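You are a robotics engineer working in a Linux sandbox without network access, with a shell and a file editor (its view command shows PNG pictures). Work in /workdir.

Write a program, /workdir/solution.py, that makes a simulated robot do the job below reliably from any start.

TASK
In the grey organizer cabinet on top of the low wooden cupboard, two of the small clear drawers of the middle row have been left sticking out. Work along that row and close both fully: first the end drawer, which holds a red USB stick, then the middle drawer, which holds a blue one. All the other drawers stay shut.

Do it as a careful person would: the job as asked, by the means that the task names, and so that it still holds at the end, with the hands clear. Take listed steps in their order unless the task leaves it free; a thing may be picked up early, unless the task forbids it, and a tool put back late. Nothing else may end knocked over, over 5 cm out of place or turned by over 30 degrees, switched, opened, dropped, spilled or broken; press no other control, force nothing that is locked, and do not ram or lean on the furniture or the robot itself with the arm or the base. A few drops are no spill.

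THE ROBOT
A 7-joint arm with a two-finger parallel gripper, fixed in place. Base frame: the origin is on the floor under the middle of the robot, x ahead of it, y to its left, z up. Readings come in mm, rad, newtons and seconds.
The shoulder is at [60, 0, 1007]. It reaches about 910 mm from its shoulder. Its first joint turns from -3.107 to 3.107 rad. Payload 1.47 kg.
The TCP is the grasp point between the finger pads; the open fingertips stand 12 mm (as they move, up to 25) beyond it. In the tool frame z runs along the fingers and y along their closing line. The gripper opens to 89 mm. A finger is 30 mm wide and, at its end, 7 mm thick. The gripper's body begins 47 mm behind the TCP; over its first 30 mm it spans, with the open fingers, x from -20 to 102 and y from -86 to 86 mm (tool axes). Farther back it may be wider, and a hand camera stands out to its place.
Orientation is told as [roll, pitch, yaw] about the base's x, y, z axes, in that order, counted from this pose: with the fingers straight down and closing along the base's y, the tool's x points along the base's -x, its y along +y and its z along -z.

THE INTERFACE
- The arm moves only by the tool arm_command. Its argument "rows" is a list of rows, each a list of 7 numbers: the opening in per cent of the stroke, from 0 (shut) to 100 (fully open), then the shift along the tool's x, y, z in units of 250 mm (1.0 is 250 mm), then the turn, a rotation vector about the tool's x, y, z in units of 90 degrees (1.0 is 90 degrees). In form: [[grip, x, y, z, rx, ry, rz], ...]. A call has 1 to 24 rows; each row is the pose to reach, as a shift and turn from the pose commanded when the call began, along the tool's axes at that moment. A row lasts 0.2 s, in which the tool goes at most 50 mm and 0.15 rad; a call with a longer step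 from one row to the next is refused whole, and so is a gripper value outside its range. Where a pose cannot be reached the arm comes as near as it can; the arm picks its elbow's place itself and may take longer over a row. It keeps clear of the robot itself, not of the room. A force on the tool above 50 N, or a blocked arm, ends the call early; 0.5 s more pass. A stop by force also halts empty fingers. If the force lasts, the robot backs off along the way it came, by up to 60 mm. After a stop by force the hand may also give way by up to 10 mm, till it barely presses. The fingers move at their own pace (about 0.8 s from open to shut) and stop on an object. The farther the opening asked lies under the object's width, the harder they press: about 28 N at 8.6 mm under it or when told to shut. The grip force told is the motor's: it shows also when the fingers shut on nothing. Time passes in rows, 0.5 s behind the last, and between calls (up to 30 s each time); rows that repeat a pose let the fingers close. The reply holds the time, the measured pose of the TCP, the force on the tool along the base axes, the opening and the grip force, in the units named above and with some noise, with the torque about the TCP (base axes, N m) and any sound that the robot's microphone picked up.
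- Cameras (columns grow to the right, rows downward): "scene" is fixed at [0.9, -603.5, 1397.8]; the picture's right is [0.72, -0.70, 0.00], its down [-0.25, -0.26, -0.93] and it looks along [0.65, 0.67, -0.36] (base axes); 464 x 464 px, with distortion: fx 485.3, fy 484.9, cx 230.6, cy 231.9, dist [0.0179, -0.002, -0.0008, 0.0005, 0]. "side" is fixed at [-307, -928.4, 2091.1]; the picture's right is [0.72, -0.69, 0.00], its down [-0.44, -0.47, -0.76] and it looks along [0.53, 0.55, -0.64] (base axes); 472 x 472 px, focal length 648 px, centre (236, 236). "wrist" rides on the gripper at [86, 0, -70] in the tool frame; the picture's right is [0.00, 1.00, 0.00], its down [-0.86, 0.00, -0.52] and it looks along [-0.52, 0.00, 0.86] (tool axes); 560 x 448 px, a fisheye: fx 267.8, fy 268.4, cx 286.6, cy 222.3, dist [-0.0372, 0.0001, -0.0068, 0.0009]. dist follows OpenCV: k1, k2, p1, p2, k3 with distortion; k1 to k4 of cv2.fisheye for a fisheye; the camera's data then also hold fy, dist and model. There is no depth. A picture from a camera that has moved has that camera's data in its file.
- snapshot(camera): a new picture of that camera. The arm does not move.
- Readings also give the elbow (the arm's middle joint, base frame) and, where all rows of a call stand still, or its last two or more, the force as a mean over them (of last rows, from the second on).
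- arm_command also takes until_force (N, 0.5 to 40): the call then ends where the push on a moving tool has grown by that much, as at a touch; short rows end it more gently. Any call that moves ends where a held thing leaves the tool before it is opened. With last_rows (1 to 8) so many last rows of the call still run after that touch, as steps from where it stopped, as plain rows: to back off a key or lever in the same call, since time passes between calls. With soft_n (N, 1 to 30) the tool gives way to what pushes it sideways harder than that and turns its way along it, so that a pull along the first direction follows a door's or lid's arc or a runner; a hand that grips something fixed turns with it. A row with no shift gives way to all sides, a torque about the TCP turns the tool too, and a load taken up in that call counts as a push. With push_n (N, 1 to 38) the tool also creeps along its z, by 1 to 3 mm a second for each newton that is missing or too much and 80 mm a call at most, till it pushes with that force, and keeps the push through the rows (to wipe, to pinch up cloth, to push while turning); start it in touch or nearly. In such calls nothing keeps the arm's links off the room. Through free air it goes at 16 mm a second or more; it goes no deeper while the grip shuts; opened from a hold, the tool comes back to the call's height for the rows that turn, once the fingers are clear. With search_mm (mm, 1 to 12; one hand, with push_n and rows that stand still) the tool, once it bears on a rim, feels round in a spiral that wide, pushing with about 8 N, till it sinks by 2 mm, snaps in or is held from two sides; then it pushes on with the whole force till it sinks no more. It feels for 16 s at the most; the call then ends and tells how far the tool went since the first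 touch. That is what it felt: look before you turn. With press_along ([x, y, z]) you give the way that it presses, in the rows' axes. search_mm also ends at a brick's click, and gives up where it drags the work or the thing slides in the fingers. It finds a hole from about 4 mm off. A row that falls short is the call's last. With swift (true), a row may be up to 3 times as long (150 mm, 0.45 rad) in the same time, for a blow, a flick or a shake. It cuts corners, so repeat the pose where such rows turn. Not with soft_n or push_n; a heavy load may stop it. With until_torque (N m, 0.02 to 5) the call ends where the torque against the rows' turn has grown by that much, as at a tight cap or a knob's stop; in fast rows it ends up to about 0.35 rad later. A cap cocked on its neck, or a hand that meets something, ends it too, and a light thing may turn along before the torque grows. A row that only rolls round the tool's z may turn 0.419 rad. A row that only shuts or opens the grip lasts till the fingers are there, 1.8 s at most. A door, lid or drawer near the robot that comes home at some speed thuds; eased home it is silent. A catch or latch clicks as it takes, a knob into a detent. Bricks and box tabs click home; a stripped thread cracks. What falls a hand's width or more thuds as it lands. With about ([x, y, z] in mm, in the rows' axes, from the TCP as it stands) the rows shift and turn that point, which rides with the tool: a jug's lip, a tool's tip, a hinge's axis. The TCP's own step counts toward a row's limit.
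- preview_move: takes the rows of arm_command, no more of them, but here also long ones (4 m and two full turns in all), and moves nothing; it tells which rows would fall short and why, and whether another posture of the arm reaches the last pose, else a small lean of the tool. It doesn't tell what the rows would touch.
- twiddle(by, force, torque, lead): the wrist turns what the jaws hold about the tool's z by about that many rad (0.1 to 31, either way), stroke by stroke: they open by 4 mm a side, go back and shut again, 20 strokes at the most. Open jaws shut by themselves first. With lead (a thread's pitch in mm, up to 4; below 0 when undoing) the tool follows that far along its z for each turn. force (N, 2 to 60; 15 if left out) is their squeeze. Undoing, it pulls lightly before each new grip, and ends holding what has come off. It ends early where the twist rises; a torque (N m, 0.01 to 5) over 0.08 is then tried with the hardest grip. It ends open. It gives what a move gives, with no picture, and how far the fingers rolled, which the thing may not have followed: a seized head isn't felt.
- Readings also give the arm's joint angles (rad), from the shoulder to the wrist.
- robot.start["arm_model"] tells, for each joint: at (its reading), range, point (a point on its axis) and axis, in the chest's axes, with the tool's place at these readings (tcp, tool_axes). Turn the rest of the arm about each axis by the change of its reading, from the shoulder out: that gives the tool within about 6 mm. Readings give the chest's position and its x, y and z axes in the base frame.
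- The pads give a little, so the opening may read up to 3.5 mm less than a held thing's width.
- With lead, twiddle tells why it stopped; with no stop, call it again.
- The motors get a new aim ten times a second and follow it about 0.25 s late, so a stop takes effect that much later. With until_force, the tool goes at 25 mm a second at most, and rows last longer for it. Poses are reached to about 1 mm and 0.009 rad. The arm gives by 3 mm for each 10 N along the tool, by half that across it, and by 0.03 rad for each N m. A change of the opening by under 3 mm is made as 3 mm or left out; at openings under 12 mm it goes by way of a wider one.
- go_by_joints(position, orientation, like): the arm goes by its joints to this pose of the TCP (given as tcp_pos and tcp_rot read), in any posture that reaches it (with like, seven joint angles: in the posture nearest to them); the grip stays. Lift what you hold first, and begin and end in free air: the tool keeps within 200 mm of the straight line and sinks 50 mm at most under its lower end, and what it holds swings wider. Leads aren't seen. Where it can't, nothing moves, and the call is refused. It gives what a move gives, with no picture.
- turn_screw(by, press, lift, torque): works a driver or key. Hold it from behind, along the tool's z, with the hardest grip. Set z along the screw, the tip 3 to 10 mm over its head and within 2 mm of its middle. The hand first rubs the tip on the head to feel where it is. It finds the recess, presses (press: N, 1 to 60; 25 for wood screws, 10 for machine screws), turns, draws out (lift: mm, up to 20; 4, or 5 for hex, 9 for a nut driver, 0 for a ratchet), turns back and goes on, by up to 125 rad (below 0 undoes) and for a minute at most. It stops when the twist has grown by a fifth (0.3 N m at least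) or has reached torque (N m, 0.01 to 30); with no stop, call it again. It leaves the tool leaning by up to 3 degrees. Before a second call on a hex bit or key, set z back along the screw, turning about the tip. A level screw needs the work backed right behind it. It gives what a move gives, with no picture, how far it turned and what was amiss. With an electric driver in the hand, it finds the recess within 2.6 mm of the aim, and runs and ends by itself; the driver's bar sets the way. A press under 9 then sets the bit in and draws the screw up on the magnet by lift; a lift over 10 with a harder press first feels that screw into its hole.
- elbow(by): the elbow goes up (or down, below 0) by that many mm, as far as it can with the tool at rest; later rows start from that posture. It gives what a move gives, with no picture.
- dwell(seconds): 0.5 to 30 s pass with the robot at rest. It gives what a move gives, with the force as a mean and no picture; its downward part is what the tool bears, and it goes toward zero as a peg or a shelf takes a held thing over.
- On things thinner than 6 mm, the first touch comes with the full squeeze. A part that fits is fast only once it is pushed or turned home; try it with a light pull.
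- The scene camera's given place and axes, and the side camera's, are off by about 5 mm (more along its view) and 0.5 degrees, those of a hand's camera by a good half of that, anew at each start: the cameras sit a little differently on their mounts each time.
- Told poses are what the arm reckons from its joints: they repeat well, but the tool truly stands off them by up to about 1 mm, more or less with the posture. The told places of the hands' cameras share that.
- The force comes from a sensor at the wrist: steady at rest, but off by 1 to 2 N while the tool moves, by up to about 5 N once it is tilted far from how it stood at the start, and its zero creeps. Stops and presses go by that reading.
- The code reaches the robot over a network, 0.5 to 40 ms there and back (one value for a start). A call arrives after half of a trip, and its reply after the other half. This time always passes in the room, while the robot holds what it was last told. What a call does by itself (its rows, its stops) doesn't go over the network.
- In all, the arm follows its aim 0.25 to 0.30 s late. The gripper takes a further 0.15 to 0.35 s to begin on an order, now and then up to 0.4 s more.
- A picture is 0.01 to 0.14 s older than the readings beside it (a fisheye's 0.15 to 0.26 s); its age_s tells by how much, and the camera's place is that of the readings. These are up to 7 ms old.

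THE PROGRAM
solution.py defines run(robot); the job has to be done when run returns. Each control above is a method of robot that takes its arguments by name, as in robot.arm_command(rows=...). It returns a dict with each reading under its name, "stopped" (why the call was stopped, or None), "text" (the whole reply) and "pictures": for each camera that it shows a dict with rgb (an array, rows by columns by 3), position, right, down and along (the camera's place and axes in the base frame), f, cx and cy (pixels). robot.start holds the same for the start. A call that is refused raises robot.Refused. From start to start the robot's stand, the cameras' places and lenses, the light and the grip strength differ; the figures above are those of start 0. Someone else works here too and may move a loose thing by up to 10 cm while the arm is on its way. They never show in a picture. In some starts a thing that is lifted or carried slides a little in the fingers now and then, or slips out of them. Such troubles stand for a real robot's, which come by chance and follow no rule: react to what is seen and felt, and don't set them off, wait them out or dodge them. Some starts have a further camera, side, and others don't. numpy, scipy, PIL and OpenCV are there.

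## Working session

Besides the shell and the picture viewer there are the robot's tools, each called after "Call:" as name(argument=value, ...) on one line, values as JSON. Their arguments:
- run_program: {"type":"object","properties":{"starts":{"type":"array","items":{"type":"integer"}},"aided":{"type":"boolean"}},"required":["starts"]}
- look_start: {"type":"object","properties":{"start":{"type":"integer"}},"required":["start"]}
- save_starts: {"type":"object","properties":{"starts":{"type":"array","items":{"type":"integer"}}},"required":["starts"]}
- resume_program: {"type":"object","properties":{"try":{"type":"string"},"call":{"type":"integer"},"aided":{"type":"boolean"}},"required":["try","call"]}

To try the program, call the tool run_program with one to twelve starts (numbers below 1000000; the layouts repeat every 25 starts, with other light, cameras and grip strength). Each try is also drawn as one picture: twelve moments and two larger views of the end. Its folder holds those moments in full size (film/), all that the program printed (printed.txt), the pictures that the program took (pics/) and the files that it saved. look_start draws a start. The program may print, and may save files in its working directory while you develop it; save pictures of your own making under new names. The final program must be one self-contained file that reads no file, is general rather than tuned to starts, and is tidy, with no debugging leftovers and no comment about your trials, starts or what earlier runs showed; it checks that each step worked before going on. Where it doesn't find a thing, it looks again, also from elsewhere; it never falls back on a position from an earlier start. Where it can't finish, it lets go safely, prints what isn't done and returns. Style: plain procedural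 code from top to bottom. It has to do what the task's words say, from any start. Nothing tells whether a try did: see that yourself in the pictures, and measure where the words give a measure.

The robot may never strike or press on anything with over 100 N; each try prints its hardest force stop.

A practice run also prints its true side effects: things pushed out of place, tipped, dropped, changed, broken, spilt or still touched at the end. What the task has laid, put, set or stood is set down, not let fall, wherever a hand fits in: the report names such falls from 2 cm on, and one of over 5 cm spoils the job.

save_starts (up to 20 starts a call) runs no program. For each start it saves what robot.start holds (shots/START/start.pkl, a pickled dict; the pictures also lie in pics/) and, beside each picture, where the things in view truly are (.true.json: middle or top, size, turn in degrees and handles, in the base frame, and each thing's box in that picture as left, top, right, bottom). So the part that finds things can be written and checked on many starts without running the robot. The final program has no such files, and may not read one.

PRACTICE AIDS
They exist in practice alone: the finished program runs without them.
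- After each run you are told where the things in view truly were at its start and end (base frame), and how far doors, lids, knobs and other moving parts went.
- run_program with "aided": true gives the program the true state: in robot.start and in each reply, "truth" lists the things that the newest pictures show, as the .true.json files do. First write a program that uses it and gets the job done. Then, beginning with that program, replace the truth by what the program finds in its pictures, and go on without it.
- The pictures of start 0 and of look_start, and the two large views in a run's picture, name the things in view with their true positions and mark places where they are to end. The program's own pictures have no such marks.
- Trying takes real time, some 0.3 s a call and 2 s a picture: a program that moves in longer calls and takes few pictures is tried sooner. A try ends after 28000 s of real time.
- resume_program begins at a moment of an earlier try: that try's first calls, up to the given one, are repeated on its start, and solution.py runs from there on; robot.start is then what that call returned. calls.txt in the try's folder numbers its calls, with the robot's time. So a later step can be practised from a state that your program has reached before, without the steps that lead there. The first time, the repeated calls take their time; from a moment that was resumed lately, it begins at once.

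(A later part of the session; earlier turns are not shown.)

Call:
run_program(starts=[2000,2026,2052,3103,3129,3155,41206,41232,41258,512309,512335,512361])

```text
start 2000: the program ran to its end; ended at 67 s after 24 calls; force stops 0; side effects: none; picture: runs/010_start2000/film.png
truly, at the start (base frame, mm): third right parts cabinet drawer middle [680.0, -300.0, 973.0], slid to 50.0 (shut 0.0, open 133.0); third middle parts cabinet drawer middle [680.0, -190.0, 973.0], slid to 50.0 (shut 0.0, open 133.0)
truly, at the end (base frame, mm): third right parts cabinet drawer middle [730.0, -300.0, 973.0], slid to -0.0 (shut 0.0, open 133.0); third middle parts cabinet drawer middle [730.0, -190.0, 973.0], slid to -0.0 (shut 0.0, open 133.0); 1 GB memory module middle [721.0, -190.0, 1026.0], turned -179.0 degrees; second middle parts cabinet drawer middle [730.0, -190.0, 1038.0], slid to 0.0 (shut 0.0, open 133.0); usb stick middle [714.0, -190.0, 965.0], turned -175.0 degrees; top middle parts cabinet drawer middle [730.0, -190.0, 1102.0], slid to 0.0 (shut 0.0, open 133.0); 16 GB memory module middle [721.0, -300.0, 1026.0], turned -175.0 degrees; second right parts cabinet drawer middle [730.0, -300.0, 1038.0], slid to 0.0 (shut 0.0, open 133.0); 2 GB memory module middle [721.0, -81.0, 1026.0], turned 177.0 degrees; top right parts cabinet drawer middle [730.0, -300.0, 1102.0], slid to 0.0 (shut 0.0, open 133.0); usb stick middle [716.0, -300.0, 965.0], turned -160.0 degrees; second left parts cabinet drawer middle [730.0, -81.0, 1038.0], slid to 0.0 (shut 0.0, open 133.0); usb stick middle [711.0, -81.0, 965.0], turned 170.0 degrees; top left parts cabinet drawer middle [730.0, -81.0, 1102.0], slid to 0.0 (shut 0.0, open 133.0); third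 left parts cabinet drawer middle [730.0, -81.0, 973.0], slid to 0.0 (shut 0.0, open 133.0); fourth middle parts cabinet drawer middle [730.0, -190.0, 909.0], slid to 0.0 (shut 0.0, open 133.0)
truly, parts that move: third right parts cabinet drawer slides from 0 (shut) to 133 (open) mm: 50 at the start, -0 to 50 on the way, -0 at the end; third middle parts cabinet drawer slides from 0 (shut) to 133 (open) mm: 50 at the start, -0 to 50 on the way, -0 at the end; second middle parts cabinet drawer slides from 0 (shut) to 133 (open) mm: 0 at the start, 0 to 0 on the way, 0 at the end; top middle parts cabinet drawer slides from 0 (shut) to 133 (open) mm: 0 at the start, 0 to 0 on the way, 0 at the end; second left parts cabinet drawer slides from 0 (shut) to 133 (open) mm: 0 at the start, 0 to 0 on the way, 0 at the end; second right parts cabinet drawer slides from 0 (shut) to 133 (open) mm: 0 at the start, 0 to 0 on the way, 0 at the end; top left parts cabinet drawer slides from 0 (shut) to 133 (open) mm: 0 at the start, 0 to 0 on the way, 0 at the end; top right parts cabinet drawer slides from 0 (shut) to 133 (open) mm: 0 at the start, 0 to 0 on the way, 0 at the end
Shut: the end drawer with the red stick.
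Shut: the middle drawer with the blue stick.

start 2026: the program ran to its end; ended at 66 s after 24 calls; force stops 0; side effects: none; picture: runs/010_start2026/film.png
truly, at the start (base frame, mm): third right parts cabinet drawer middle [657.0, 375.0, 973.0], slid to 50.0 (shut 0.0, open 133.0); third middle parts cabinet drawer middle [579.0, 452.0, 973.0], slid to 50.0 (shut 0.0, open 133.0)
truly, at the end (base frame, mm): third right parts cabinet drawer middle [692.0, 410.0, 973.0], slid to -0.0 (shut 0.0, open 133.0); third middle parts cabinet drawer middle [615.0, 488.0, 973.0], slid to -0.0 (shut 0.0, open 133.0); 1 GB memory module middle [609.0, 482.0, 1026.0], turned -134.0 degrees; second middle parts cabinet drawer middle [615.0, 488.0, 1038.0], slid to 0.0 (shut 0.0, open 133.0); top middle parts cabinet drawer middle [615.0, 488.0, 1102.0], slid to 0.0 (shut 0.0, open 133.0); usb stick middle [602.0, 475.0, 965.0], turned -130.0 degrees; 16 GB memory module middle [686.0, 405.0, 1026.0], turned -130.0 degrees; 2 GB memory module middle [532.0, 559.0, 1026.0], turned -138.0 degrees; second right parts cabinet drawer middle [692.0, 410.0, 1038.0], slid to 0.0 (shut 0.0, open 133.0); second left parts cabinet drawer middle [538.0, 565.0, 1038.0], slid to 0.0 (shut 0.0, open 133.0); top right parts cabinet drawer middle [692.0, 410.0, 1102.0], slid to 0.0 (shut 0.0, open 133.0); usb stick middle [525.0, 552.0, 965.0], turned -145.0 degrees; top left parts cabinet drawer middle [538.0, 565.0, 1102.0], slid to 0.0 (shut 0.0, open 133.0); usb stick middle [686.0, 404.0, 965.0], turned -115.0 degrees; third left parts cabinet drawer middle [538.0, 565.0, 973.0], slid to 0.0 (shut 0.0, open 133.0); fourth middle parts cabinet drawer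 middle [615.0, 488.0, 909.0], slid to 0.0 (shut 0.0, open 133.0)
truly, parts that move: third right parts cabinet drawer slides from 0 (shut) to 133 (open) mm: 50 at the start, -0 to 50 on the way, -0 at the end; third middle parts cabinet drawer slides from 0 (shut) to 133 (open) mm: 50 at the start, -0 to 50 on the way, -0 at the end; second middle parts cabinet drawer slides from 0 (shut) to 133 (open) mm: 0 at the start, 0 to 0 on the way, 0 at the end; top middle parts cabinet drawer slides from 0 (shut) to 133 (open) mm: 0 at the start, 0 to 0 on the way, 0 at the end; second right parts cabinet drawer slides from 0 (shut) to 133 (open) mm: 0 at the start, 0 to 0 on the way, 0 at the end; top right parts cabinet drawer slides from 0 (shut) to 133 (open) mm: 0 at the start, 0 to 0 on the way, 0 at the end; second left parts cabinet drawer slides from 0 (shut) to 133 (open) mm: 0 at the start, 0 to 0 on the way, 0 at the end; top left parts cabinet drawer slides from 0 (shut) to 133 (open) mm: 0 at the start, 0 to 0 on the way, 0 at the end
Shut: the end drawer with the red stick.
Shut: the middle drawer with the blue stick.

start 2052: the program ran to its end; ended at 67 s after 24 calls; force stops 0; side effects: none; picture: runs/010_start2052/film.png
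truly, at the start (base frame, mm): third right parts cabinet drawer middle [730.0, -150.0, 973.0], slid to 50.0 (shut 0.0, open 133.0); third middle parts cabinet drawer middle [730.0, -40.0, 973.0], slid to 50.0 (shut 0.0, open 133.0); top left parts cabinet drawer middle [780.0, 69.0, 1102.0], slid to 0.0 (shut 0.0, open 133.0); 2 GB memory module middle [772.0, 69.0, 1026.0], turned 177.0 degrees; second left parts cabinet drawer middle [780.0, 69.0, 1038.0], slid to 0.0 (shut 0.0, open 133.0); usb stick middle [762.0, 69.0, 965.0], turned 170.0 degrees; third left parts cabinet drawer middle [780.0, 69.0, 973.0], slid to 0.0 (shut 0.0, open 133.0); usb stick middle [711.0, -40.0, 965.0], turned -175.0 degrees; top middle parts cabinet drawer middle [780.0, -40.0, 1102.0], slid to 0.0 (shut 0.0, open 133.0); 1 GB memory module middle [771.0, -40.0, 1026.0], turned -179.0 degrees; second middle parts cabinet drawer middle [780.0, -40.0, 1038.0], slid to 0.0 (shut 0.0, open 133.0); fourth left parts cabinet drawer middle [780.0, 69.0, 909.0], slid to 0.0 (shut 0.0, open 133.0)
truly, at the end (base frame, mm): third right parts cabinet drawer middle [780.0, -150.0, 973.0], slid to 0.0 (shut 0.0, open 133.0); third middle parts cabinet drawer middle [780.0, -40.0, 973.0], slid to -0.0 (shut 0.0, open 133.0); 1 GB memory module middle [771.0, -40.0, 1026.0], turned -179.0 degrees; second middle parts cabinet drawer middle [780.0, -40.0, 1038.0], slid to 0.0 (shut 0.0, open 133.0); top middle parts cabinet drawer middle [780.0, -40.0, 1102.0], slid to 0.0 (shut 0.0, open 133.0); usb stick middle [764.0, -40.0, 965.0], turned -175.0 degrees; 2 GB memory module middle [772.0, 69.0, 1026.0], turned 177.0 degrees; 16 GB memory module middle [771.0, -150.0, 1026.0], turned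 -175.0 degrees; second left parts cabinet drawer middle [780.0, 69.0, 1038.0], slid to 0.0 (shut 0.0, open 133.0); usb stick middle [762.0, 69.0, 965.0], turned 170.0 degrees; second right parts cabinet drawer middle [780.0, -150.0, 1038.0], slid to 0.0 (shut 0.0, open 133.0); top left parts cabinet drawer middle [780.0, 69.0, 1102.0], slid to 0.0 (shut 0.0, open 133.0); top right parts cabinet drawer middle [780.0, -150.0, 1102.0], slid to 0.0 (shut 0.0, open 133.0); usb stick middle [766.0, -150.0, 965.0], turned -160.0 degrees; third left parts cabinet drawer middle [780.0, 69.0, 973.0], slid to 0.0 (shut 0.0, open 133.0); fourth middle parts cabinet drawer middle [780.0, -40.0, 909.0], slid to 0.0 (shut 0.0, open 133.0)
truly, parts that move: third right parts cabinet drawer slides from 0 (shut) to 133 (open) mm: 50 at the start, -0 to 50 on the way, 0 at the end; third middle parts cabinet drawer slides from 0 (shut) to 133 (open) mm: 50 at the start, -0 to 50 on the way, -0 at the end; top left parts cabinet drawer slides from 0 (shut) to 133 (open) mm: 0 at the start, 0 to 0 on the way, 0 at the end; second left parts cabinet drawer slides from 0 (shut) to 133 (open) mm: 0 at the start, 0 to 0 on the way, 0 at the end; third left parts cabinet drawer slides from 0 (shut) to 133 (open) mm: 0 at the start, 0 to 0 on the way, 0 at the end; top middle parts cabinet drawer slides from 0 (shut) to 133 (open) mm: 0 at the start, 0 to 0 on the way, 0 at the end; second middle parts cabinet drawer slides from 0 (shut) to 133 (open) mm: 0 at the start, 0 to 0 on the way, 0 at the end; fourth left parts cabinet drawer slides from 0 (shut) to 133 (open) mm: 0 at the start, 0 to 0 on the way, 0 at the end
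Shut: the end drawer with the red stick.
Shut: the middle drawer with the blue stick.

start 3103: the program ran to its end; ended at 65 s after 24 calls; force stops 0; side effects: none; picture: runs/010_start3103/film.png
truly, at the start (base frame, mm): third right parts cabinet drawer middle [680.0, -300.0, 973.0], slid to 50.0 (shut 0.0, open 133.0); third middle parts cabinet drawer middle [680.0, -190.0, 973.0], slid to 50.0 (shut 0.0, open 133.0); top left parts cabinet drawer middle [730.0, -81.0, 1102.0], slid to 0.0 (shut 0.0, open 133.0); 2 GB memory module middle [721.0, -81.0, 1026.0], turned 177.0 degrees; second left parts cabinet drawer middle [730.0, -81.0, 1038.0], slid to 0.0 (shut 0.0, open 133.0)
truly, at the end (base frame, mm): third right parts cabinet drawer middle [730.0, -300.0, 973.0], slid to 0.0 (shut 0.0, open 133.0); third middle parts cabinet drawer middle [730.0, -190.0, 973.0], slid to -0.0 (shut 0.0, open 133.0); 1 GB memory module middle [721.0, -190.0, 1026.0], turned -179.0 degrees; second middle parts cabinet drawer middle [730.0, -190.0, 1038.0], slid to 0.0 (shut 0.0, open 133.0); usb stick middle [713.0, -190.0, 965.0], turned -175.0 degrees; top middle parts cabinet drawer middle [730.0, -190.0, 1102.0], slid to 0.0 (shut 0.0, open 133.0); 2 GB memory module middle [721.0, -81.0, 1026.0], turned 177.0 degrees; 16 GB memory module middle [721.0, -300.0, 1026.0], turned -175.0 degrees; second left parts cabinet drawer middle [730.0, -81.0, 1038.0], slid to 0.0 (shut 0.0, open 133.0); usb stick middle [711.0, -81.0, 965.0], turned 170.0 degrees; second right parts cabinet drawer middle [730.0, -300.0, 1038.0], slid to 0.0 (shut 0.0, open 133.0); top left parts cabinet drawer middle [730.0, -81.0, 1102.0], slid to 0.0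 (shut 0.0, open 133.0); top right parts cabinet drawer middle [730.0, -300.0, 1102.0], slid to 0.0 (shut 0.0, open 133.0); usb stick middle [718.0, -300.0, 965.0], turned -160.0 degrees; third left parts cabinet drawer middle [730.0, -81.0, 973.0], slid to 0.0 (shut 0.0, open 133.0); fourth middle parts cabinet drawer middle [730.0, -190.0, 909.0], slid to 0.0 (shut 0.0, open 133.0)
truly, parts that move: third right parts cabinet drawer slides from 0 (shut) to 133 (open) mm: 50 at the start, -0 to 50 on the way, 0 at the end; third middle parts cabinet drawer slides from 0 (shut) to 133 (open) mm: 50 at the start, -0 to 50 on the way, -0 at the end; top left parts cabinet drawer slides from 0 (shut) to 133 (open) mm: 0 at the start, 0 to 0 on the way, 0 at the end; second left parts cabinet drawer slides from 0 (shut) to 133 (open) mm: 0 at the start, 0 to 0 on the way, 0 at the end; second middle parts cabinet drawer slides from 0 (shut) to 133 (open) mm: 0 at the start, 0 to 0 on the way, 0 at the end; top middle parts cabinet drawer slides from 0 (shut) to 133 (open) mm: 0 at the start, 0 to 0 on the way, 0 at the end; second right parts cabinet drawer slides from 0 (shut) to 133 (open) mm: 0 at the start, 0 to 0 on the way, 0 at the end; top right parts cabinet drawer slides from 0 (shut) to 133 (open) mm: 0 at the start, 0 to 0 on the way, 0 at the end
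Shut: the end drawer with the red stick.
Shut: the middle drawer with the blue stick.

start 3129: the program ran to its end; ended at 64 s after 24 calls; force stops 0; side effects: none; picture: runs/010_start3129/film.png
truly, at the start (base frame, mm): third right parts cabinet drawer middle [657.0, 375.0, 973.0], slid to 50.0 (shut 0.0, open 133.0); third middle parts cabinet drawer middle [580.0, 452.0, 973.0], slid to 50.0 (shut 0.0, open 133.0)
truly, at the end (base frame, mm): third right parts cabinet drawer middle [692.0, 410.0, 973.0], slid to 0.0 (shut 0.0, open 133.0); third middle parts cabinet drawer middle [615.0, 488.0, 973.0], slid to -0.0 (shut 0.0, open 133.0); 1 GB memory module middle [609.0, 482.0, 1026.0], turned -134.0 degrees; second middle parts cabinet drawer middle [615.0, 488.0, 1038.0], slid to 0.0 (shut 0.0, open 133.0); top middle parts cabinet drawer middle [615.0, 488.0, 1102.0], slid to 0.0 (shut 0.0, open 133.0); usb stick middle [606.0, 479.0, 965.0], turned -130.0 degrees; 2 GB memory module middle [532.0, 559.0, 1026.0], turned -138.0 degrees; 16 GB memory module middle [686.0, 405.0, 1026.0], turned -130.0 degrees; second left parts cabinet drawer middle [538.0, 565.0, 1038.0], slid to 0.0 (shut 0.0, open 133.0); usb stick middle [525.0, 552.0, 965.0], turned -145.0 degrees; second right parts cabinet drawer middle [692.0, 410.0, 1038.0], slid to 0.0 (shut 0.0, open 133.0); usb stick middle [681.0, 400.0, 965.0], turned -115.0 degrees; top left parts cabinet drawer middle [538.0, 565.0, 1102.0], slid to 0.0 (shut 0.0, open 133.0); top right parts cabinet drawer middle [692.0, 410.0, 1102.0], slid to 0.0 (shut 0.0, open 133.0); third left parts cabinet drawer middle [538.0, 565.0, 973.0], slid to 0.0 (shut 0.0, open 133.0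); fourth middle parts cabinet drawer middle [615.0, 488.0, 909.0], slid to 0.0 (shut 0.0, open 133.0)
truly, parts that move: third right parts cabinet drawer slides from 0 (shut) to 133 (open) mm: 50 at the start, -0 to 50 on the way, 0 at the end; third middle parts cabinet drawer slides from 0 (shut) to 133 (open) mm: 50 at the start, -0 to 50 on the way, -0 at the end; second middle parts cabinet drawer slides from 0 (shut) to 133 (open) mm: 0 at the start, 0 to 0 on the way, 0 at the end; top middle parts cabinet drawer slides from 0 (shut) to 133 (open) mm: 0 at the start, 0 to 0 on the way, 0 at the end; second left parts cabinet drawer slides from 0 (shut) to 133 (open) mm: 0 at the start, 0 to 0 on the way, 0 at the end; second right parts cabinet drawer slides from 0 (shut) to 133 (open) mm: 0 at the start, 0 to 0 on the way, 0 at the end; top left parts cabinet drawer slides from 0 (shut) to 133 (open) mm: 0 at the start, 0 to 0 on the way, 0 at the end; third left parts cabinet drawer slides from 0 (shut) to 133 (open) mm: 0 at the start, 0 to 0 on the way, 0 at the end
Shut: the end drawer with the red stick.
Shut: the middle drawer with the blue stick.

start 3155: the program ran to its end; ended at 66 s after 24 calls; force stops 0; side effects: none; picture: runs/010_start3155/film.png
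truly, at the start (base frame, mm): third right parts cabinet drawer middle [730.0, -150.0, 973.0], slid to 50.0 (shut 0.0, open 133.0); third middle parts cabinet drawer middle [730.0, -40.0, 973.0], slid to 50.0 (shut 0.0, open 133.0); top left parts cabinet drawer middle [780.0, 69.0, 1102.0], slid to 0.0 (shut 0.0, open 133.0); top middle parts cabinet drawer middle [780.0, -40.0, 1102.0], slid to 0.0 (shut 0.0, open 133.0); usb stick middle [711.0, -40.0, 965.0], turned -175.0 degrees; 2 GB memory module middle [772.0, 69.0, 1026.0], turned 177.0 degrees; second left parts cabinet drawer middle [780.0, 69.0, 1038.0], slid to 0.0 (shut 0.0, open 133.0); 1 GB memory module middle [771.0, -40.0, 1026.0], turned -179.0 degrees; second middle parts cabinet drawer middle [780.0, -40.0, 1038.0], slid to 0.0 (shut 0.0, open 133.0); usb stick middle [762.0, 69.0, 965.0], turned 170.0 degrees; third left parts cabinet drawer middle [780.0, 69.0, 973.0], slid to 0.0 (shut 0.0, open 133.0)
truly, at the end (base frame, mm): third right parts cabinet drawer middle [780.0, -150.0, 973.0], slid to -0.0 (shut 0.0, open 133.0); third middle parts cabinet drawer middle [780.0, -40.0, 973.0], slid to -0.0 (shut 0.0, open 133.0); 1 GB memory module middle [771.0, -40.0, 1026.0], turned -179.0 degrees; second middle parts cabinet drawer middle [780.0, -40.0, 1038.0], slid to 0.0 (shut 0.0, open 133.0); usb stick middle [762.0, -40.0, 965.0], turned -175.0 degrees; top middle parts cabinet drawer middle [780.0, -40.0, 1102.0], slid to 0.0 (shut 0.0, open 133.0); 16 GB memory module middle [771.0, -150.0, 1026.0], turned -175.0 degrees; 2 GB memory module middle [772.0, 69.0, 1026.0], turned 177.0 degrees; second right parts cabinet drawer middle [780.0, -150.0, 1038.0], slid to 0.0 (shut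 0.0, open 133.0); second left parts cabinet drawer middle [780.0, 69.0, 1038.0], slid to 0.0 (shut 0.0, open 133.0); usb stick middle [762.0, 69.0, 965.0], turned 170.0 degrees; top right parts cabinet drawer middle [780.0, -150.0, 1102.0], slid to 0.0 (shut 0.0, open 133.0); top left parts cabinet drawer middle [780.0, 69.0, 1102.0], slid to 0.0 (shut 0.0, open 133.0); usb stick middle [769.0, -150.0, 965.0], turned -160.0 degrees; third left parts cabinet drawer middle [780.0, 69.0, 973.0], slid to 0.0 (shut 0.0, open 133.0); fourth middle parts cabinet drawer middle [780.0, -40.0, 909.0], slid to 0.0 (shut 0.0, open 133.0)
truly, parts that move: third right parts cabinet drawer slides from 0 (shut) to 133 (open) mm: 50 at the start, -0 to 50 on the way, -0 at the end; third middle parts cabinet drawer slides from 0 (shut) to 133 (open) mm: 50 at the start, -0 to 50 on the way, -0 at the end; top left parts cabinet drawer slides from 0 (shut) to 133 (open) mm: 0 at the start, 0 to 0 on the way, 0 at the end; top middle parts cabinet drawer slides from 0 (shut) to 133 (open) mm: 0 at the start, 0 to 0 on the way, 0 at the end; second left parts cabinet drawer slides from 0 (shut) to 133 (open) mm: 0 at the start, 0 to 0 on the way, 0 at the end; second middle parts cabinet drawer slides from 0 (shut) to 133 (open) mm: 0 at the start, 0 to 0 on the way, 0 at the end; third left parts cabinet drawer slides from 0 (shut) to 133 (open) mm: 0 at the start, 0 to 0 on the way, 0 at the end; second right parts cabinet drawer slides from 0 (shut) to 133 (open) mm: 0 at the start, 0 to 0 on the way, 0 at the end
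Shut: the end drawer with the red stick.
Shut: the middle drawer with the blue stick.

start 41206: the program ran to its end; ended at 66 s after 24 calls; force stops 0; side effects: none; picture: runs/010_start41206/film.png
truly, at the start (base frame, mm): third right parts cabinet drawer middle [680.0, -299.0, 973.0], slid to 50.0 (shut 0.0, open 133.0); third middle parts cabinet drawer middle [680.0, -190.0, 973.0], slid to 50.0 (shut 0.0, open 133.0)
truly, at the end (base frame, mm): third right parts cabinet drawer middle [730.0, -299.0, 973.0], slid to -0.0 (shut 0.0, open 133.0); third middle parts cabinet drawer middle [730.0, -190.0, 973.0], slid to -0.0 (shut 0.0, open 133.0); 1 GB memory module middle [721.0, -190.0, 1026.0], turned -179.0 degrees; second middle parts cabinet drawer middle [730.0, -190.0, 1038.0], slid to 0.0 (shut 0.0, open 133.0); top middle parts cabinet drawer middle [730.0, -190.0, 1102.0], slid to 0.0 (shut 0.0, open 133.0); usb stick middle [715.0, -190.0, 965.0], turned -175.0 degrees; 16 GB memory module middle [722.0, -299.0, 1026.0], turned -175.0 degrees; 2 GB memory module middle [721.0, -81.0, 1026.0], turned 177.0 degrees; second right parts cabinet drawer middle [730.0, -299.0, 1038.0], slid to 0.0 (shut 0.0, open 133.0); top right parts cabinet drawer middle [730.0, -299.0, 1102.0], slid to 0.0 (shut 0.0, open 133.0); usb stick middle [716.0, -299.0, 965.0], turned -160.0 degrees; second left parts cabinet drawer middle [730.0, -81.0, 1038.0], slid to 0.0 (shut 0.0, open 133.0); usb stick middle [711.0, -81.0, 965.0], turned 170.0 degrees; top left parts cabinet drawer middle [730.0, -81.0, 1102.0], slid to 0.0 (shut 0.0, open 133.0); third left parts cabinet drawer middle [730.0, -81.0, 973.0], slid to 0.0 (shut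 0.0, open 133.0); fourth middle parts cabinet drawer middle [730.0, -190.0, 909.0], slid to 0.0 (shut 0.0, open 133.0)
truly, parts that move: third right parts cabinet drawer slides from 0 (shut) to 133 (open) mm: 50 at the start, -0 to 50 on the way, -0 at the end; third middle parts cabinet drawer slides from 0 (shut) to 133 (open) mm: 50 at the start, -0 to 50 on the way, -0 at the end; second middle parts cabinet drawer slides from 0 (shut) to 133 (open) mm: 0 at the start, 0 to 0 on the way, 0 at the end; top middle parts cabinet drawer slides from 0 (shut) to 133 (open) mm: 0 at the start, 0 to 0 on the way, 0 at the end; second left parts cabinet drawer slides from 0 (shut) to 133 (open) mm: 0 at the start, 0 to 0 on the way, 0 at the end; top left parts cabinet drawer slides from 0 (shut) to 133 (open) mm: 0 at the start, 0 to 0 on the way, 0 at the end; second right parts cabinet drawer slides from 0 (shut) to 133 (open) mm: 0 at the start, 0 to 0 on the way, 0 at the end; top right parts cabinet drawer slides from 0 (shut) to 133 (open) mm: 0 at the start, 0 to 0 on the way, 0 at the end
Shut: the end drawer with the red stick.
Shut: the middle drawer with the blue stick.

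start 41232: the program ran to its end; ended at 67 s after 24 calls; force stops 0; side effects: none; picture: runs/010_start41232/film.png
truly, at the start (base frame, mm): third right parts cabinet drawer middle [657.0, 375.0, 973.0], slid to 50.0 (shut 0.0, open 133.0); third middle parts cabinet drawer middle [579.0, 452.0, 973.0], slid to 50.0 (shut 0.0, open 133.0)
truly, at the end (base frame, mm): third right parts cabinet drawer middle [692.0, 410.0, 973.0], slid to -0.0 (shut 0.0, open 133.0); third middle parts cabinet drawer middle [615.0, 488.0, 973.0], slid to 0.0 (shut 0.0, open 133.0); 1 GB memory module middle [609.0, 482.0, 1026.0], turned -134.0 degrees; second middle parts cabinet drawer middle [615.0, 488.0, 1038.0], slid to 0.0 (shut 0.0, open 133.0); usb stick middle [602.0, 475.0, 965.0], turned -130.0 degrees; top middle parts cabinet drawer middle [615.0, 488.0, 1102.0], slid to 0.0 (shut 0.0, open 133.0); 16 GB memory module middle [686.0, 405.0, 1026.0], turned -130.0 degrees; 2 GB memory module middle [532.0, 559.0, 1026.0], turned -138.0 degrees; second right parts cabinet drawer middle [692.0, 410.0, 1038.0], slid to 0.0 (shut 0.0, open 133.0); second left parts cabinet drawer middle [538.0, 565.0, 1038.0], slid to 0.0 (shut 0.0, open 133.0); usb stick middle [525.0, 552.0, 965.0], turned -145.0 degrees; usb stick middle [681.0, 400.0, 965.0], turned -115.0 degrees; top right parts cabinet drawer middle [692.0, 410.0, 1102.0], slid to 0.0 (shut 0.0, open 133.0); top left parts cabinet drawer middle [538.0, 565.0, 1102.0], slid to 0.0 (shut 0.0, open 133.0); third left parts cabinet drawer middle [538.0, 565.0, 973.0], slid to 0.0 (shut 0.0, open 133.0); fourth middle parts cabinet drawer middle [615.0, 488.0, 909.0], slid to 0.0 (shut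 0.0, open 133.0)
truly, parts that move: third right parts cabinet drawer slides from 0 (shut) to 133 (open) mm: 50 at the start, -0 to 50 on the way, -0 at the end; third middle parts cabinet drawer slides from 0 (shut) to 133 (open) mm: 50 at the start, -0 to 50 on the way, 0 at the end; second middle parts cabinet drawer slides from 0 (shut) to 133 (open) mm: 0 at the start, 0 to 0 on the way, 0 at the end; top middle parts cabinet drawer slides from 0 (shut) to 133 (open) mm: 0 at the start, 0 to 0 on the way, 0 at the end; second right parts cabinet drawer slides from 0 (shut) to 133 (open) mm: 0 at the start, 0 to 0 on the way, 0 at the end; top right parts cabinet drawer slides from 0 (shut) to 133 (open) mm: 0 at the start, 0 to 0 on the way, 0 at the end; second left parts cabinet drawer slides from 0 (shut) to 133 (open) mm: 0 at the start, 0 to 0 on the way, 0 at the end; top left parts cabinet drawer slides from 0 (shut) to 133 (open) mm: 0 at the start, 0 to 0 on the way, 0 at the end
Shut: the end drawer with the red stick.
Shut: the middle drawer with the blue stick.

start 41258: the program ran to its end; ended at 65 s after 24 calls; force stops 0; side effects: none; picture: runs/010_start41258/film.png
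truly, at the start (base frame, mm): third right parts cabinet drawer middle [730.0, -150.0, 973.0], slid to 50.0 (shut 0.0, open 133.0); third middle parts cabinet drawer middle [730.0, -40.0, 973.0], slid to 50.0 (shut 0.0, open 133.0)
truly, at the end (base frame, mm): third right parts cabinet drawer middle [780.0, -150.0, 973.0], slid to 0.0 (shut 0.0, open 133.0); third middle parts cabinet drawer middle [780.0, -40.0, 973.0], slid to 0.0 (shut 0.0, open 133.0); 1 GB memory module middle [771.0, -40.0, 1026.0], turned -179.0 degrees; second middle parts cabinet drawer middle [780.0, -40.0, 1038.0], slid to 0.0 (shut 0.0, open 133.0); top middle parts cabinet drawer middle [780.0, -40.0, 1102.0], slid to 0.0 (shut 0.0, open 133.0); usb stick middle [770.0, -40.0, 965.0], turned -175.0 degrees; 16 GB memory module middle [771.0, -150.0, 1026.0], turned -175.0 degrees; 2 GB memory module middle [772.0, 69.0, 1026.0], turned 177.0 degrees; second right parts cabinet drawer middle [780.0, -150.0, 1038.0], slid to 0.0 (shut 0.0, open 133.0); usb stick middle [762.0, 69.0, 965.0], turned 170.0 degrees; second left parts cabinet drawer middle [780.0, 69.0, 1038.0], slid to 0.0 (shut 0.0, open 133.0); usb stick middle [765.0, -150.0, 965.0], turned -160.0 degrees; top right parts cabinet drawer middle [780.0, -150.0, 1102.0], slid to 0.0 (shut 0.0, open 133.0); top left parts cabinet drawer middle [780.0, 69.0, 1102.0], slid to 0.0 (shut 0.0, open 133.0); third left parts cabinet drawer middle [780.0, 69.0, 973.0], slid to 0.0 (shut 0.0, open 133.0); fourth middle parts cabinet drawer middle [780.0, -40.0, 909.0], slid to 0.0 (shut 0.0, open 133.0)
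truly, parts that move: third right parts cabinet drawer slides from 0 (shut) to 133 (open) mm: 50 at the start, -0 to 50 on the way, 0 at the end; third middle parts cabinet drawer slides from 0 (shut) to 133 (open) mm: 50 at the start, -0 to 50 on the way, 0 at the end; second middle parts cabinet drawer slides from 0 (shut) to 133 (open) mm: 0 at the start, 0 to 0 on the way, 0 at the end; top middle parts cabinet drawer slides from 0 (shut) to 133 (open) mm: 0 at the start, 0 to 0 on the way, 0 at the end; second left parts cabinet drawer slides from 0 (shut) to 133 (open) mm: 0 at the start, 0 to 0 on the way, 0 at the end; second right parts cabinet drawer slides from 0 (shut) to 133 (open) mm: 0 at the start, 0 to 0 on the way, 0 at the end; top left parts cabinet drawer slides from 0 (shut) to 133 (open) mm: 0 at the start, 0 to 0 on the way, 0 at the end; top right parts cabinet drawer slides from 0 (shut) to 133 (open) mm: 0 at the start, 0 to 0 on the way, 0 at the end
Shut: the end drawer with the red stick.
Shut: the middle drawer with the blue stick.

start 512309: the program ran to its end; ended at 66 s after 24 calls; force stops 0; side effects: none; picture: runs/010_start512309/film.png
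truly, at the start (base frame, mm): third right parts cabinet drawer middle [680.0, -299.0, 973.0], slid to 50.0 (shut 0.0, open 133.0); third middle parts cabinet drawer middle [680.0, -190.0, 973.0], slid to 50.0 (shut 0.0, open 133.0); top left parts cabinet drawer middle [730.0, -81.0, 1102.0], slid to 0.0 (shut 0.0, open 133.0); 2 GB memory module middle [721.0, -81.0, 1026.0], turned 177.0 degrees
truly, at the end (base frame, mm): third right parts cabinet drawer middle [730.0, -299.0, 973.0], slid to 0.0 (shut 0.0, open 133.0); third middle parts cabinet drawer middle [730.0, -190.0, 973.0], slid to 0.0 (shut 0.0, open 133.0); 1 GB memory module middle [721.0, -190.0, 1026.0], turned -179.0 degrees; second middle parts cabinet drawer middle [730.0, -190.0, 1038.0], slid to 0.0 (shut 0.0, open 133.0); top middle parts cabinet drawer middle [730.0, -190.0, 1102.0], slid to 0.0 (shut 0.0, open 133.0); usb stick middle [721.0, -190.0, 965.0], turned -175.0 degrees; 2 GB memory module middle [721.0, -81.0, 1026.0], turned 177.0 degrees; 16 GB memory module middle [722.0, -299.0, 1026.0], turned -175.0 degrees; second left parts cabinet drawer middle [730.0, -81.0, 1038.0], slid to 0.0 (shut 0.0, open 133.0); usb stick middle [711.0, -81.0, 965.0], turned 170.0 degrees; second right parts cabinet drawer middle [730.0, -299.0, 1038.0], slid to 0.0 (shut 0.0, open 133.0); top left parts cabinet drawer middle [730.0, -81.0, 1102.0], slid to 0.0 (shut 0.0, open 133.0); top right parts cabinet drawer middle [730.0, -299.0, 1102.0], slid to 0.0 (shut 0.0, open 133.0); usb stick middle [721.0, -299.0, 965.0], turned -160.0 degrees; third left parts cabinet drawer middle [730.0, -81.0, 973.0], slid to 0.0 (shut 0.0, open 133.0); fourth middle parts cabinet drawer middle [730.0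, -190.0, 909.0], slid to 0.0 (shut 0.0, open 133.0)
truly, parts that move: third right parts cabinet drawer slides from 0 (shut) to 133 (open) mm: 50 at the start, -0 to 50 on the way, 0 at the end; third middle parts cabinet drawer slides from 0 (shut) to 133 (open) mm: 50 at the start, -0 to 50 on the way, 0 at the end; top left parts cabinet drawer slides from 0 (shut) to 133 (open) mm: 0 at the start, 0 to 0 on the way, 0 at the end; second middle parts cabinet drawer slides from 0 (shut) to 133 (open) mm: 0 at the start, 0 to 0 on the way, 0 at the end; top middle parts cabinet drawer slides from 0 (shut) to 133 (open) mm: 0 at the start, 0 to 0 on the way, 0 at the end; second left parts cabinet drawer slides from 0 (shut) to 133 (open) mm: 0 at the start, 0 to 0 on the way, 0 at the end; second right parts cabinet drawer slides from 0 (shut) to 133 (open) mm: 0 at the start, 0 to 0 on the way, 0 at the end; top right parts cabinet drawer slides from 0 (shut) to 133 (open) mm: 0 at the start, 0 to 0 on the way, 0 at the end
Shut: the end drawer with the red stick.
Shut: the middle drawer with the blue stick.

start 512335: the program ran to its end; ended at 65 s after 24 calls; force stops 0; side effects: none; picture: runs/010_start512335/film.png
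truly, at the start (base frame, mm): third right parts cabinet drawer middle [657.0, 375.0, 973.0], slid to 50.0 (shut 0.0, open 133.0); third middle parts cabinet drawer middle [579.0, 452.0, 973.0], slid to 50.0 (shut 0.0, open 133.0); top left parts cabinet drawer middle [538.0, 565.0, 1102.0], slid to 0.0 (shut 0.0, open 133.0); top middle parts cabinet drawer middle [615.0, 488.0, 1102.0], slid to 0.0 (shut 0.0, open 133.0); usb stick middle [567.0, 440.0, 965.0], turned -130.0 degrees; 2 GB memory module middle [532.0, 559.0, 1026.0], turned -138.0 degrees; second left parts cabinet drawer middle [538.0, 565.0, 1038.0], slid to 0.0 (shut 0.0, open 133.0); 1 GB memory module middle [609.0, 482.0, 1026.0], turned -134.0 degrees; second middle parts cabinet drawer middle [615.0, 488.0, 1038.0], slid to 0.0 (shut 0.0, open 133.0); top right parts cabinet drawer middle [692.0, 410.0, 1102.0], slid to 0.0 (shut 0.0, open 133.0)
truly, at the end (base frame, mm): third right parts cabinet drawer middle [692.0, 410.0, 973.0], slid to -0.0 (shut 0.0, open 133.0); third middle parts cabinet drawer middle [615.0, 488.0, 973.0], slid to -0.0 (shut 0.0, open 133.0); 1 GB memory module middle [609.0, 482.0, 1026.0], turned -134.0 degrees; second middle parts cabinet drawer middle [615.0, 488.0, 1038.0], slid to 0.0 (shut 0.0, open 133.0); top middle parts cabinet drawer middle [615.0, 488.0, 1102.0], slid to 0.0 (shut 0.0, open 133.0); usb stick middle [604.0, 477.0, 965.0], turned -130.0 degrees; 2 GB memory module middle [532.0, 559.0, 1026.0], turned -138.0 degrees; 16 GB memory module middle [686.0, 405.0, 1026.0], turned -130.0 degrees; second left parts cabinet drawer middle [538.0, 565.0, 1038.0], slid to 0.0 (shut 0.0, open 133.0); usb stick middle [525.0, 552.0, 965.0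], turned -145.0 degrees; second right parts cabinet drawer middle [692.0, 410.0, 1038.0], slid to 0.0 (shut 0.0, open 133.0); top left parts cabinet drawer middle [538.0, 565.0, 1102.0], slid to 0.0 (shut 0.0, open 133.0); top right parts cabinet drawer middle [692.0, 410.0, 1102.0], slid to 0.0 (shut 0.0, open 133.0); usb stick middle [685.0, 403.0, 965.0], turned -115.0 degrees; third left parts cabinet drawer middle [538.0, 565.0, 973.0], slid to 0.0 (shut 0.0, open 133.0); fourth middle parts cabinet drawer middle [615.0, 488.0, 909.0], slid to 0.0 (shut 0.0, open 133.0)
truly, parts that move: third right parts cabinet drawer slides from 0 (shut) to 133 (open) mm: 50 at the start, -0 to 50 on the way, -0 at the end; third middle parts cabinet drawer slides from 0 (shut) to 133 (open) mm: 50 at the start, -0 to 50 on the way, -0 at the end; top left parts cabinet drawer slides from 0 (shut) to 133 (open) mm: 0 at the start, 0 to 0 on the way, 0 at the end; top middle parts cabinet drawer slides from 0 (shut) to 133 (open) mm: 0 at the start, 0 to 0 on the way, 0 at the end; second left parts cabinet drawer slides from 0 (shut) to 133 (open) mm: 0 at the start, 0 to 0 on the way, 0 at the end; second middle parts cabinet drawer slides from 0 (shut) to 133 (open) mm: 0 at the start, 0 to 0 on the way, 0 at the end; top right parts cabinet drawer slides from 0 (shut) to 133 (open) mm: 0 at the start, 0 to 0 on the way, 0 at the end; second right parts cabinet drawer slides from 0 (shut) to 133 (open) mm: 0 at the start, 0 to 0 on the way, 0 at the end
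Shut: the end drawer with the red stick.
Shut: the middle drawer with the blue stick.

start 512361: the program ran to its end; ended at 63 s after 24 calls; force stops 0; side effects: none; picture: runs/010_start512361/film.png
truly, at the start (base frame, mm): third right parts cabinet drawer middle [730.0, -150.0, 973.0], slid to 50.0 (shut 0.0, open 133.0); third middle parts cabinet drawer middle [730.0, -40.0, 973.0], slid to 50.0 (shut 0.0, open 133.0); top left parts cabinet drawer middle [780.0, 69.0, 1102.0], slid to 0.0 (shut 0.0, open 133.0); 2 GB memory module middle [772.0, 69.0, 1026.0], turned 177.0 degrees; usb stick middle [711.0, -40.0, 965.0], turned -175.0 degrees; second left parts cabinet drawer middle [780.0, 69.0, 1038.0], slid to 0.0 (shut 0.0, open 133.0); top middle parts cabinet drawer middle [780.0, -40.0, 1102.0], slid to 0.0 (shut 0.0, open 133.0); usb stick middle [762.0, 69.0, 965.0], turned 170.0 degrees
truly, at the end (base frame, mm): third right parts cabinet drawer middle [780.0, -150.0, 973.0], slid to -0.0 (shut 0.0, open 133.0); third middle parts cabinet drawer middle [780.0, -40.0, 973.0], slid to 0.0 (shut 0.0, open 133.0); 1 GB memory module middle [771.0, -40.0, 1026.0], turned -179.0 degrees; second middle parts cabinet drawer middle [780.0, -40.0, 1038.0], slid to 0.0 (shut 0.0, open 133.0); usb stick middle [764.0, -40.0, 965.0], turned -175.0 degrees; top middle parts cabinet drawer middle [780.0, -40.0, 1102.0], slid to 0.0 (shut 0.0, open 133.0); 16 GB memory module middle [771.0, -150.0, 1026.0], turned -175.0 degrees; 2 GB memory module middle [772.0, 69.0, 1026.0], turned 177.0 degrees; second right parts cabinet drawer middle [780.0, -150.0, 1038.0], slid to 0.0 (shut 0.0, open 133.0); second left parts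 cabinet drawer middle [780.0, 69.0, 1038.0], slid to 0.0 (shut 0.0, open 133.0); usb stick middle [762.0, 69.0, 965.0], turned 170.0 degrees; top right parts cabinet drawer middle [780.0, -150.0, 1102.0], slid to 0.0 (shut 0.0, open 133.0); top left parts cabinet drawer middle [780.0, 69.0, 1102.0], slid to 0.0 (shut 0.0, open 133.0); usb stick middle [770.0, -150.0, 965.0], turned -160.0 degrees; third left parts cabinet drawer middle [780.0, 69.0, 973.0], slid to 0.0 (shut 0.0, open 133.0); fourth middle parts cabinet drawer middle [780.0, -40.0, 909.0], slid to 0.0 (shut 0.0, open 133.0)
truly, parts that move: third right parts cabinet drawer slides from 0 (shut) to 133 (open) mm: 50 at the start, -0 to 50 on the way, -0 at the end; third middle parts cabinet drawer slides from 0 (shut) to 133 (open) mm: 50 at the start, -0 to 50 on the way, 0 at the end; top left parts cabinet drawer slides from 0 (shut) to 133 (open) mm: 0 at the start, 0 to 0 on the way, 0 at the end; second left parts cabinet drawer slides from 0 (shut) to 133 (open) mm: 0 at the start, 0 to 0 on the way, 0 at the end; top middle parts cabinet drawer slides from 0 (shut) to 133 (open) mm: 0 at the start, 0 to 0 on the way, 0 at the end; second middle parts cabinet drawer slides from 0 (shut) to 133 (open) mm: 0 at the start, 0 to 0 on the way, 0 at the end; second right parts cabinet drawer slides from 0 (shut) to 133 (open) mm: 0 at the start, 0 to 0 on the way, 0 at the end; top right parts cabinet drawer slides from 0 (shut) to 133 (open) mm: 0 at the start, 0 to 0 on the way, 0 at the end
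Shut: the end drawer with the red stick.
Shut: the middle drawer with the blue stick.
```

```bash
cd /workdir && OMP_NUM_THREADS=1 python3 dev_eval.py 'runs/010_*'; ls runs/010_*/pics/000_side.png | wc -l
```

```text
view depth right up yaw score | redL blue redR | barL barM barR   n= 12
0 mean [-3.82 -1.26  1.01 -0.36  0.45  0.02  0.23  0.41  0.29  0.05  0.04]
0 min  [-7.49 -4.18 -2.65 -2.95  0.43  0.02  0.19  0.3   0.23  0.03  0.03]
0 max  [1.74 2.26 6.93 0.64 0.48 0.03 0.27 0.49 0.44 0.1  0.05]
1 mean [-3.64 -1.46  1.04  0.56  0.47  0.03  0.23  0.03  0.32  0.06  0.36]
1 min  [-8.64 -3.78 -3.25 -0.29  0.44  0.02  0.22  0.02  0.2   0.02  0.27]
1 max  [2.96 2.5  6.91 2.49 0.49 0.03 0.25 0.03 0.43 0.09 0.44]
2 mean [-2.43 -1.48  0.53 -0.05  0.52  0.03  0.01  0.03  0.31  0.28  0.32]
2 min  [-7.62 -3.86 -3.58 -2.54  0.48  0.02  0.01  0.02  0.23  0.16  0.21]
2 max  [3.22 2.54 5.45 0.83 0.56 0.03 0.01 0.04 0.42 0.37 0.42]
12
```

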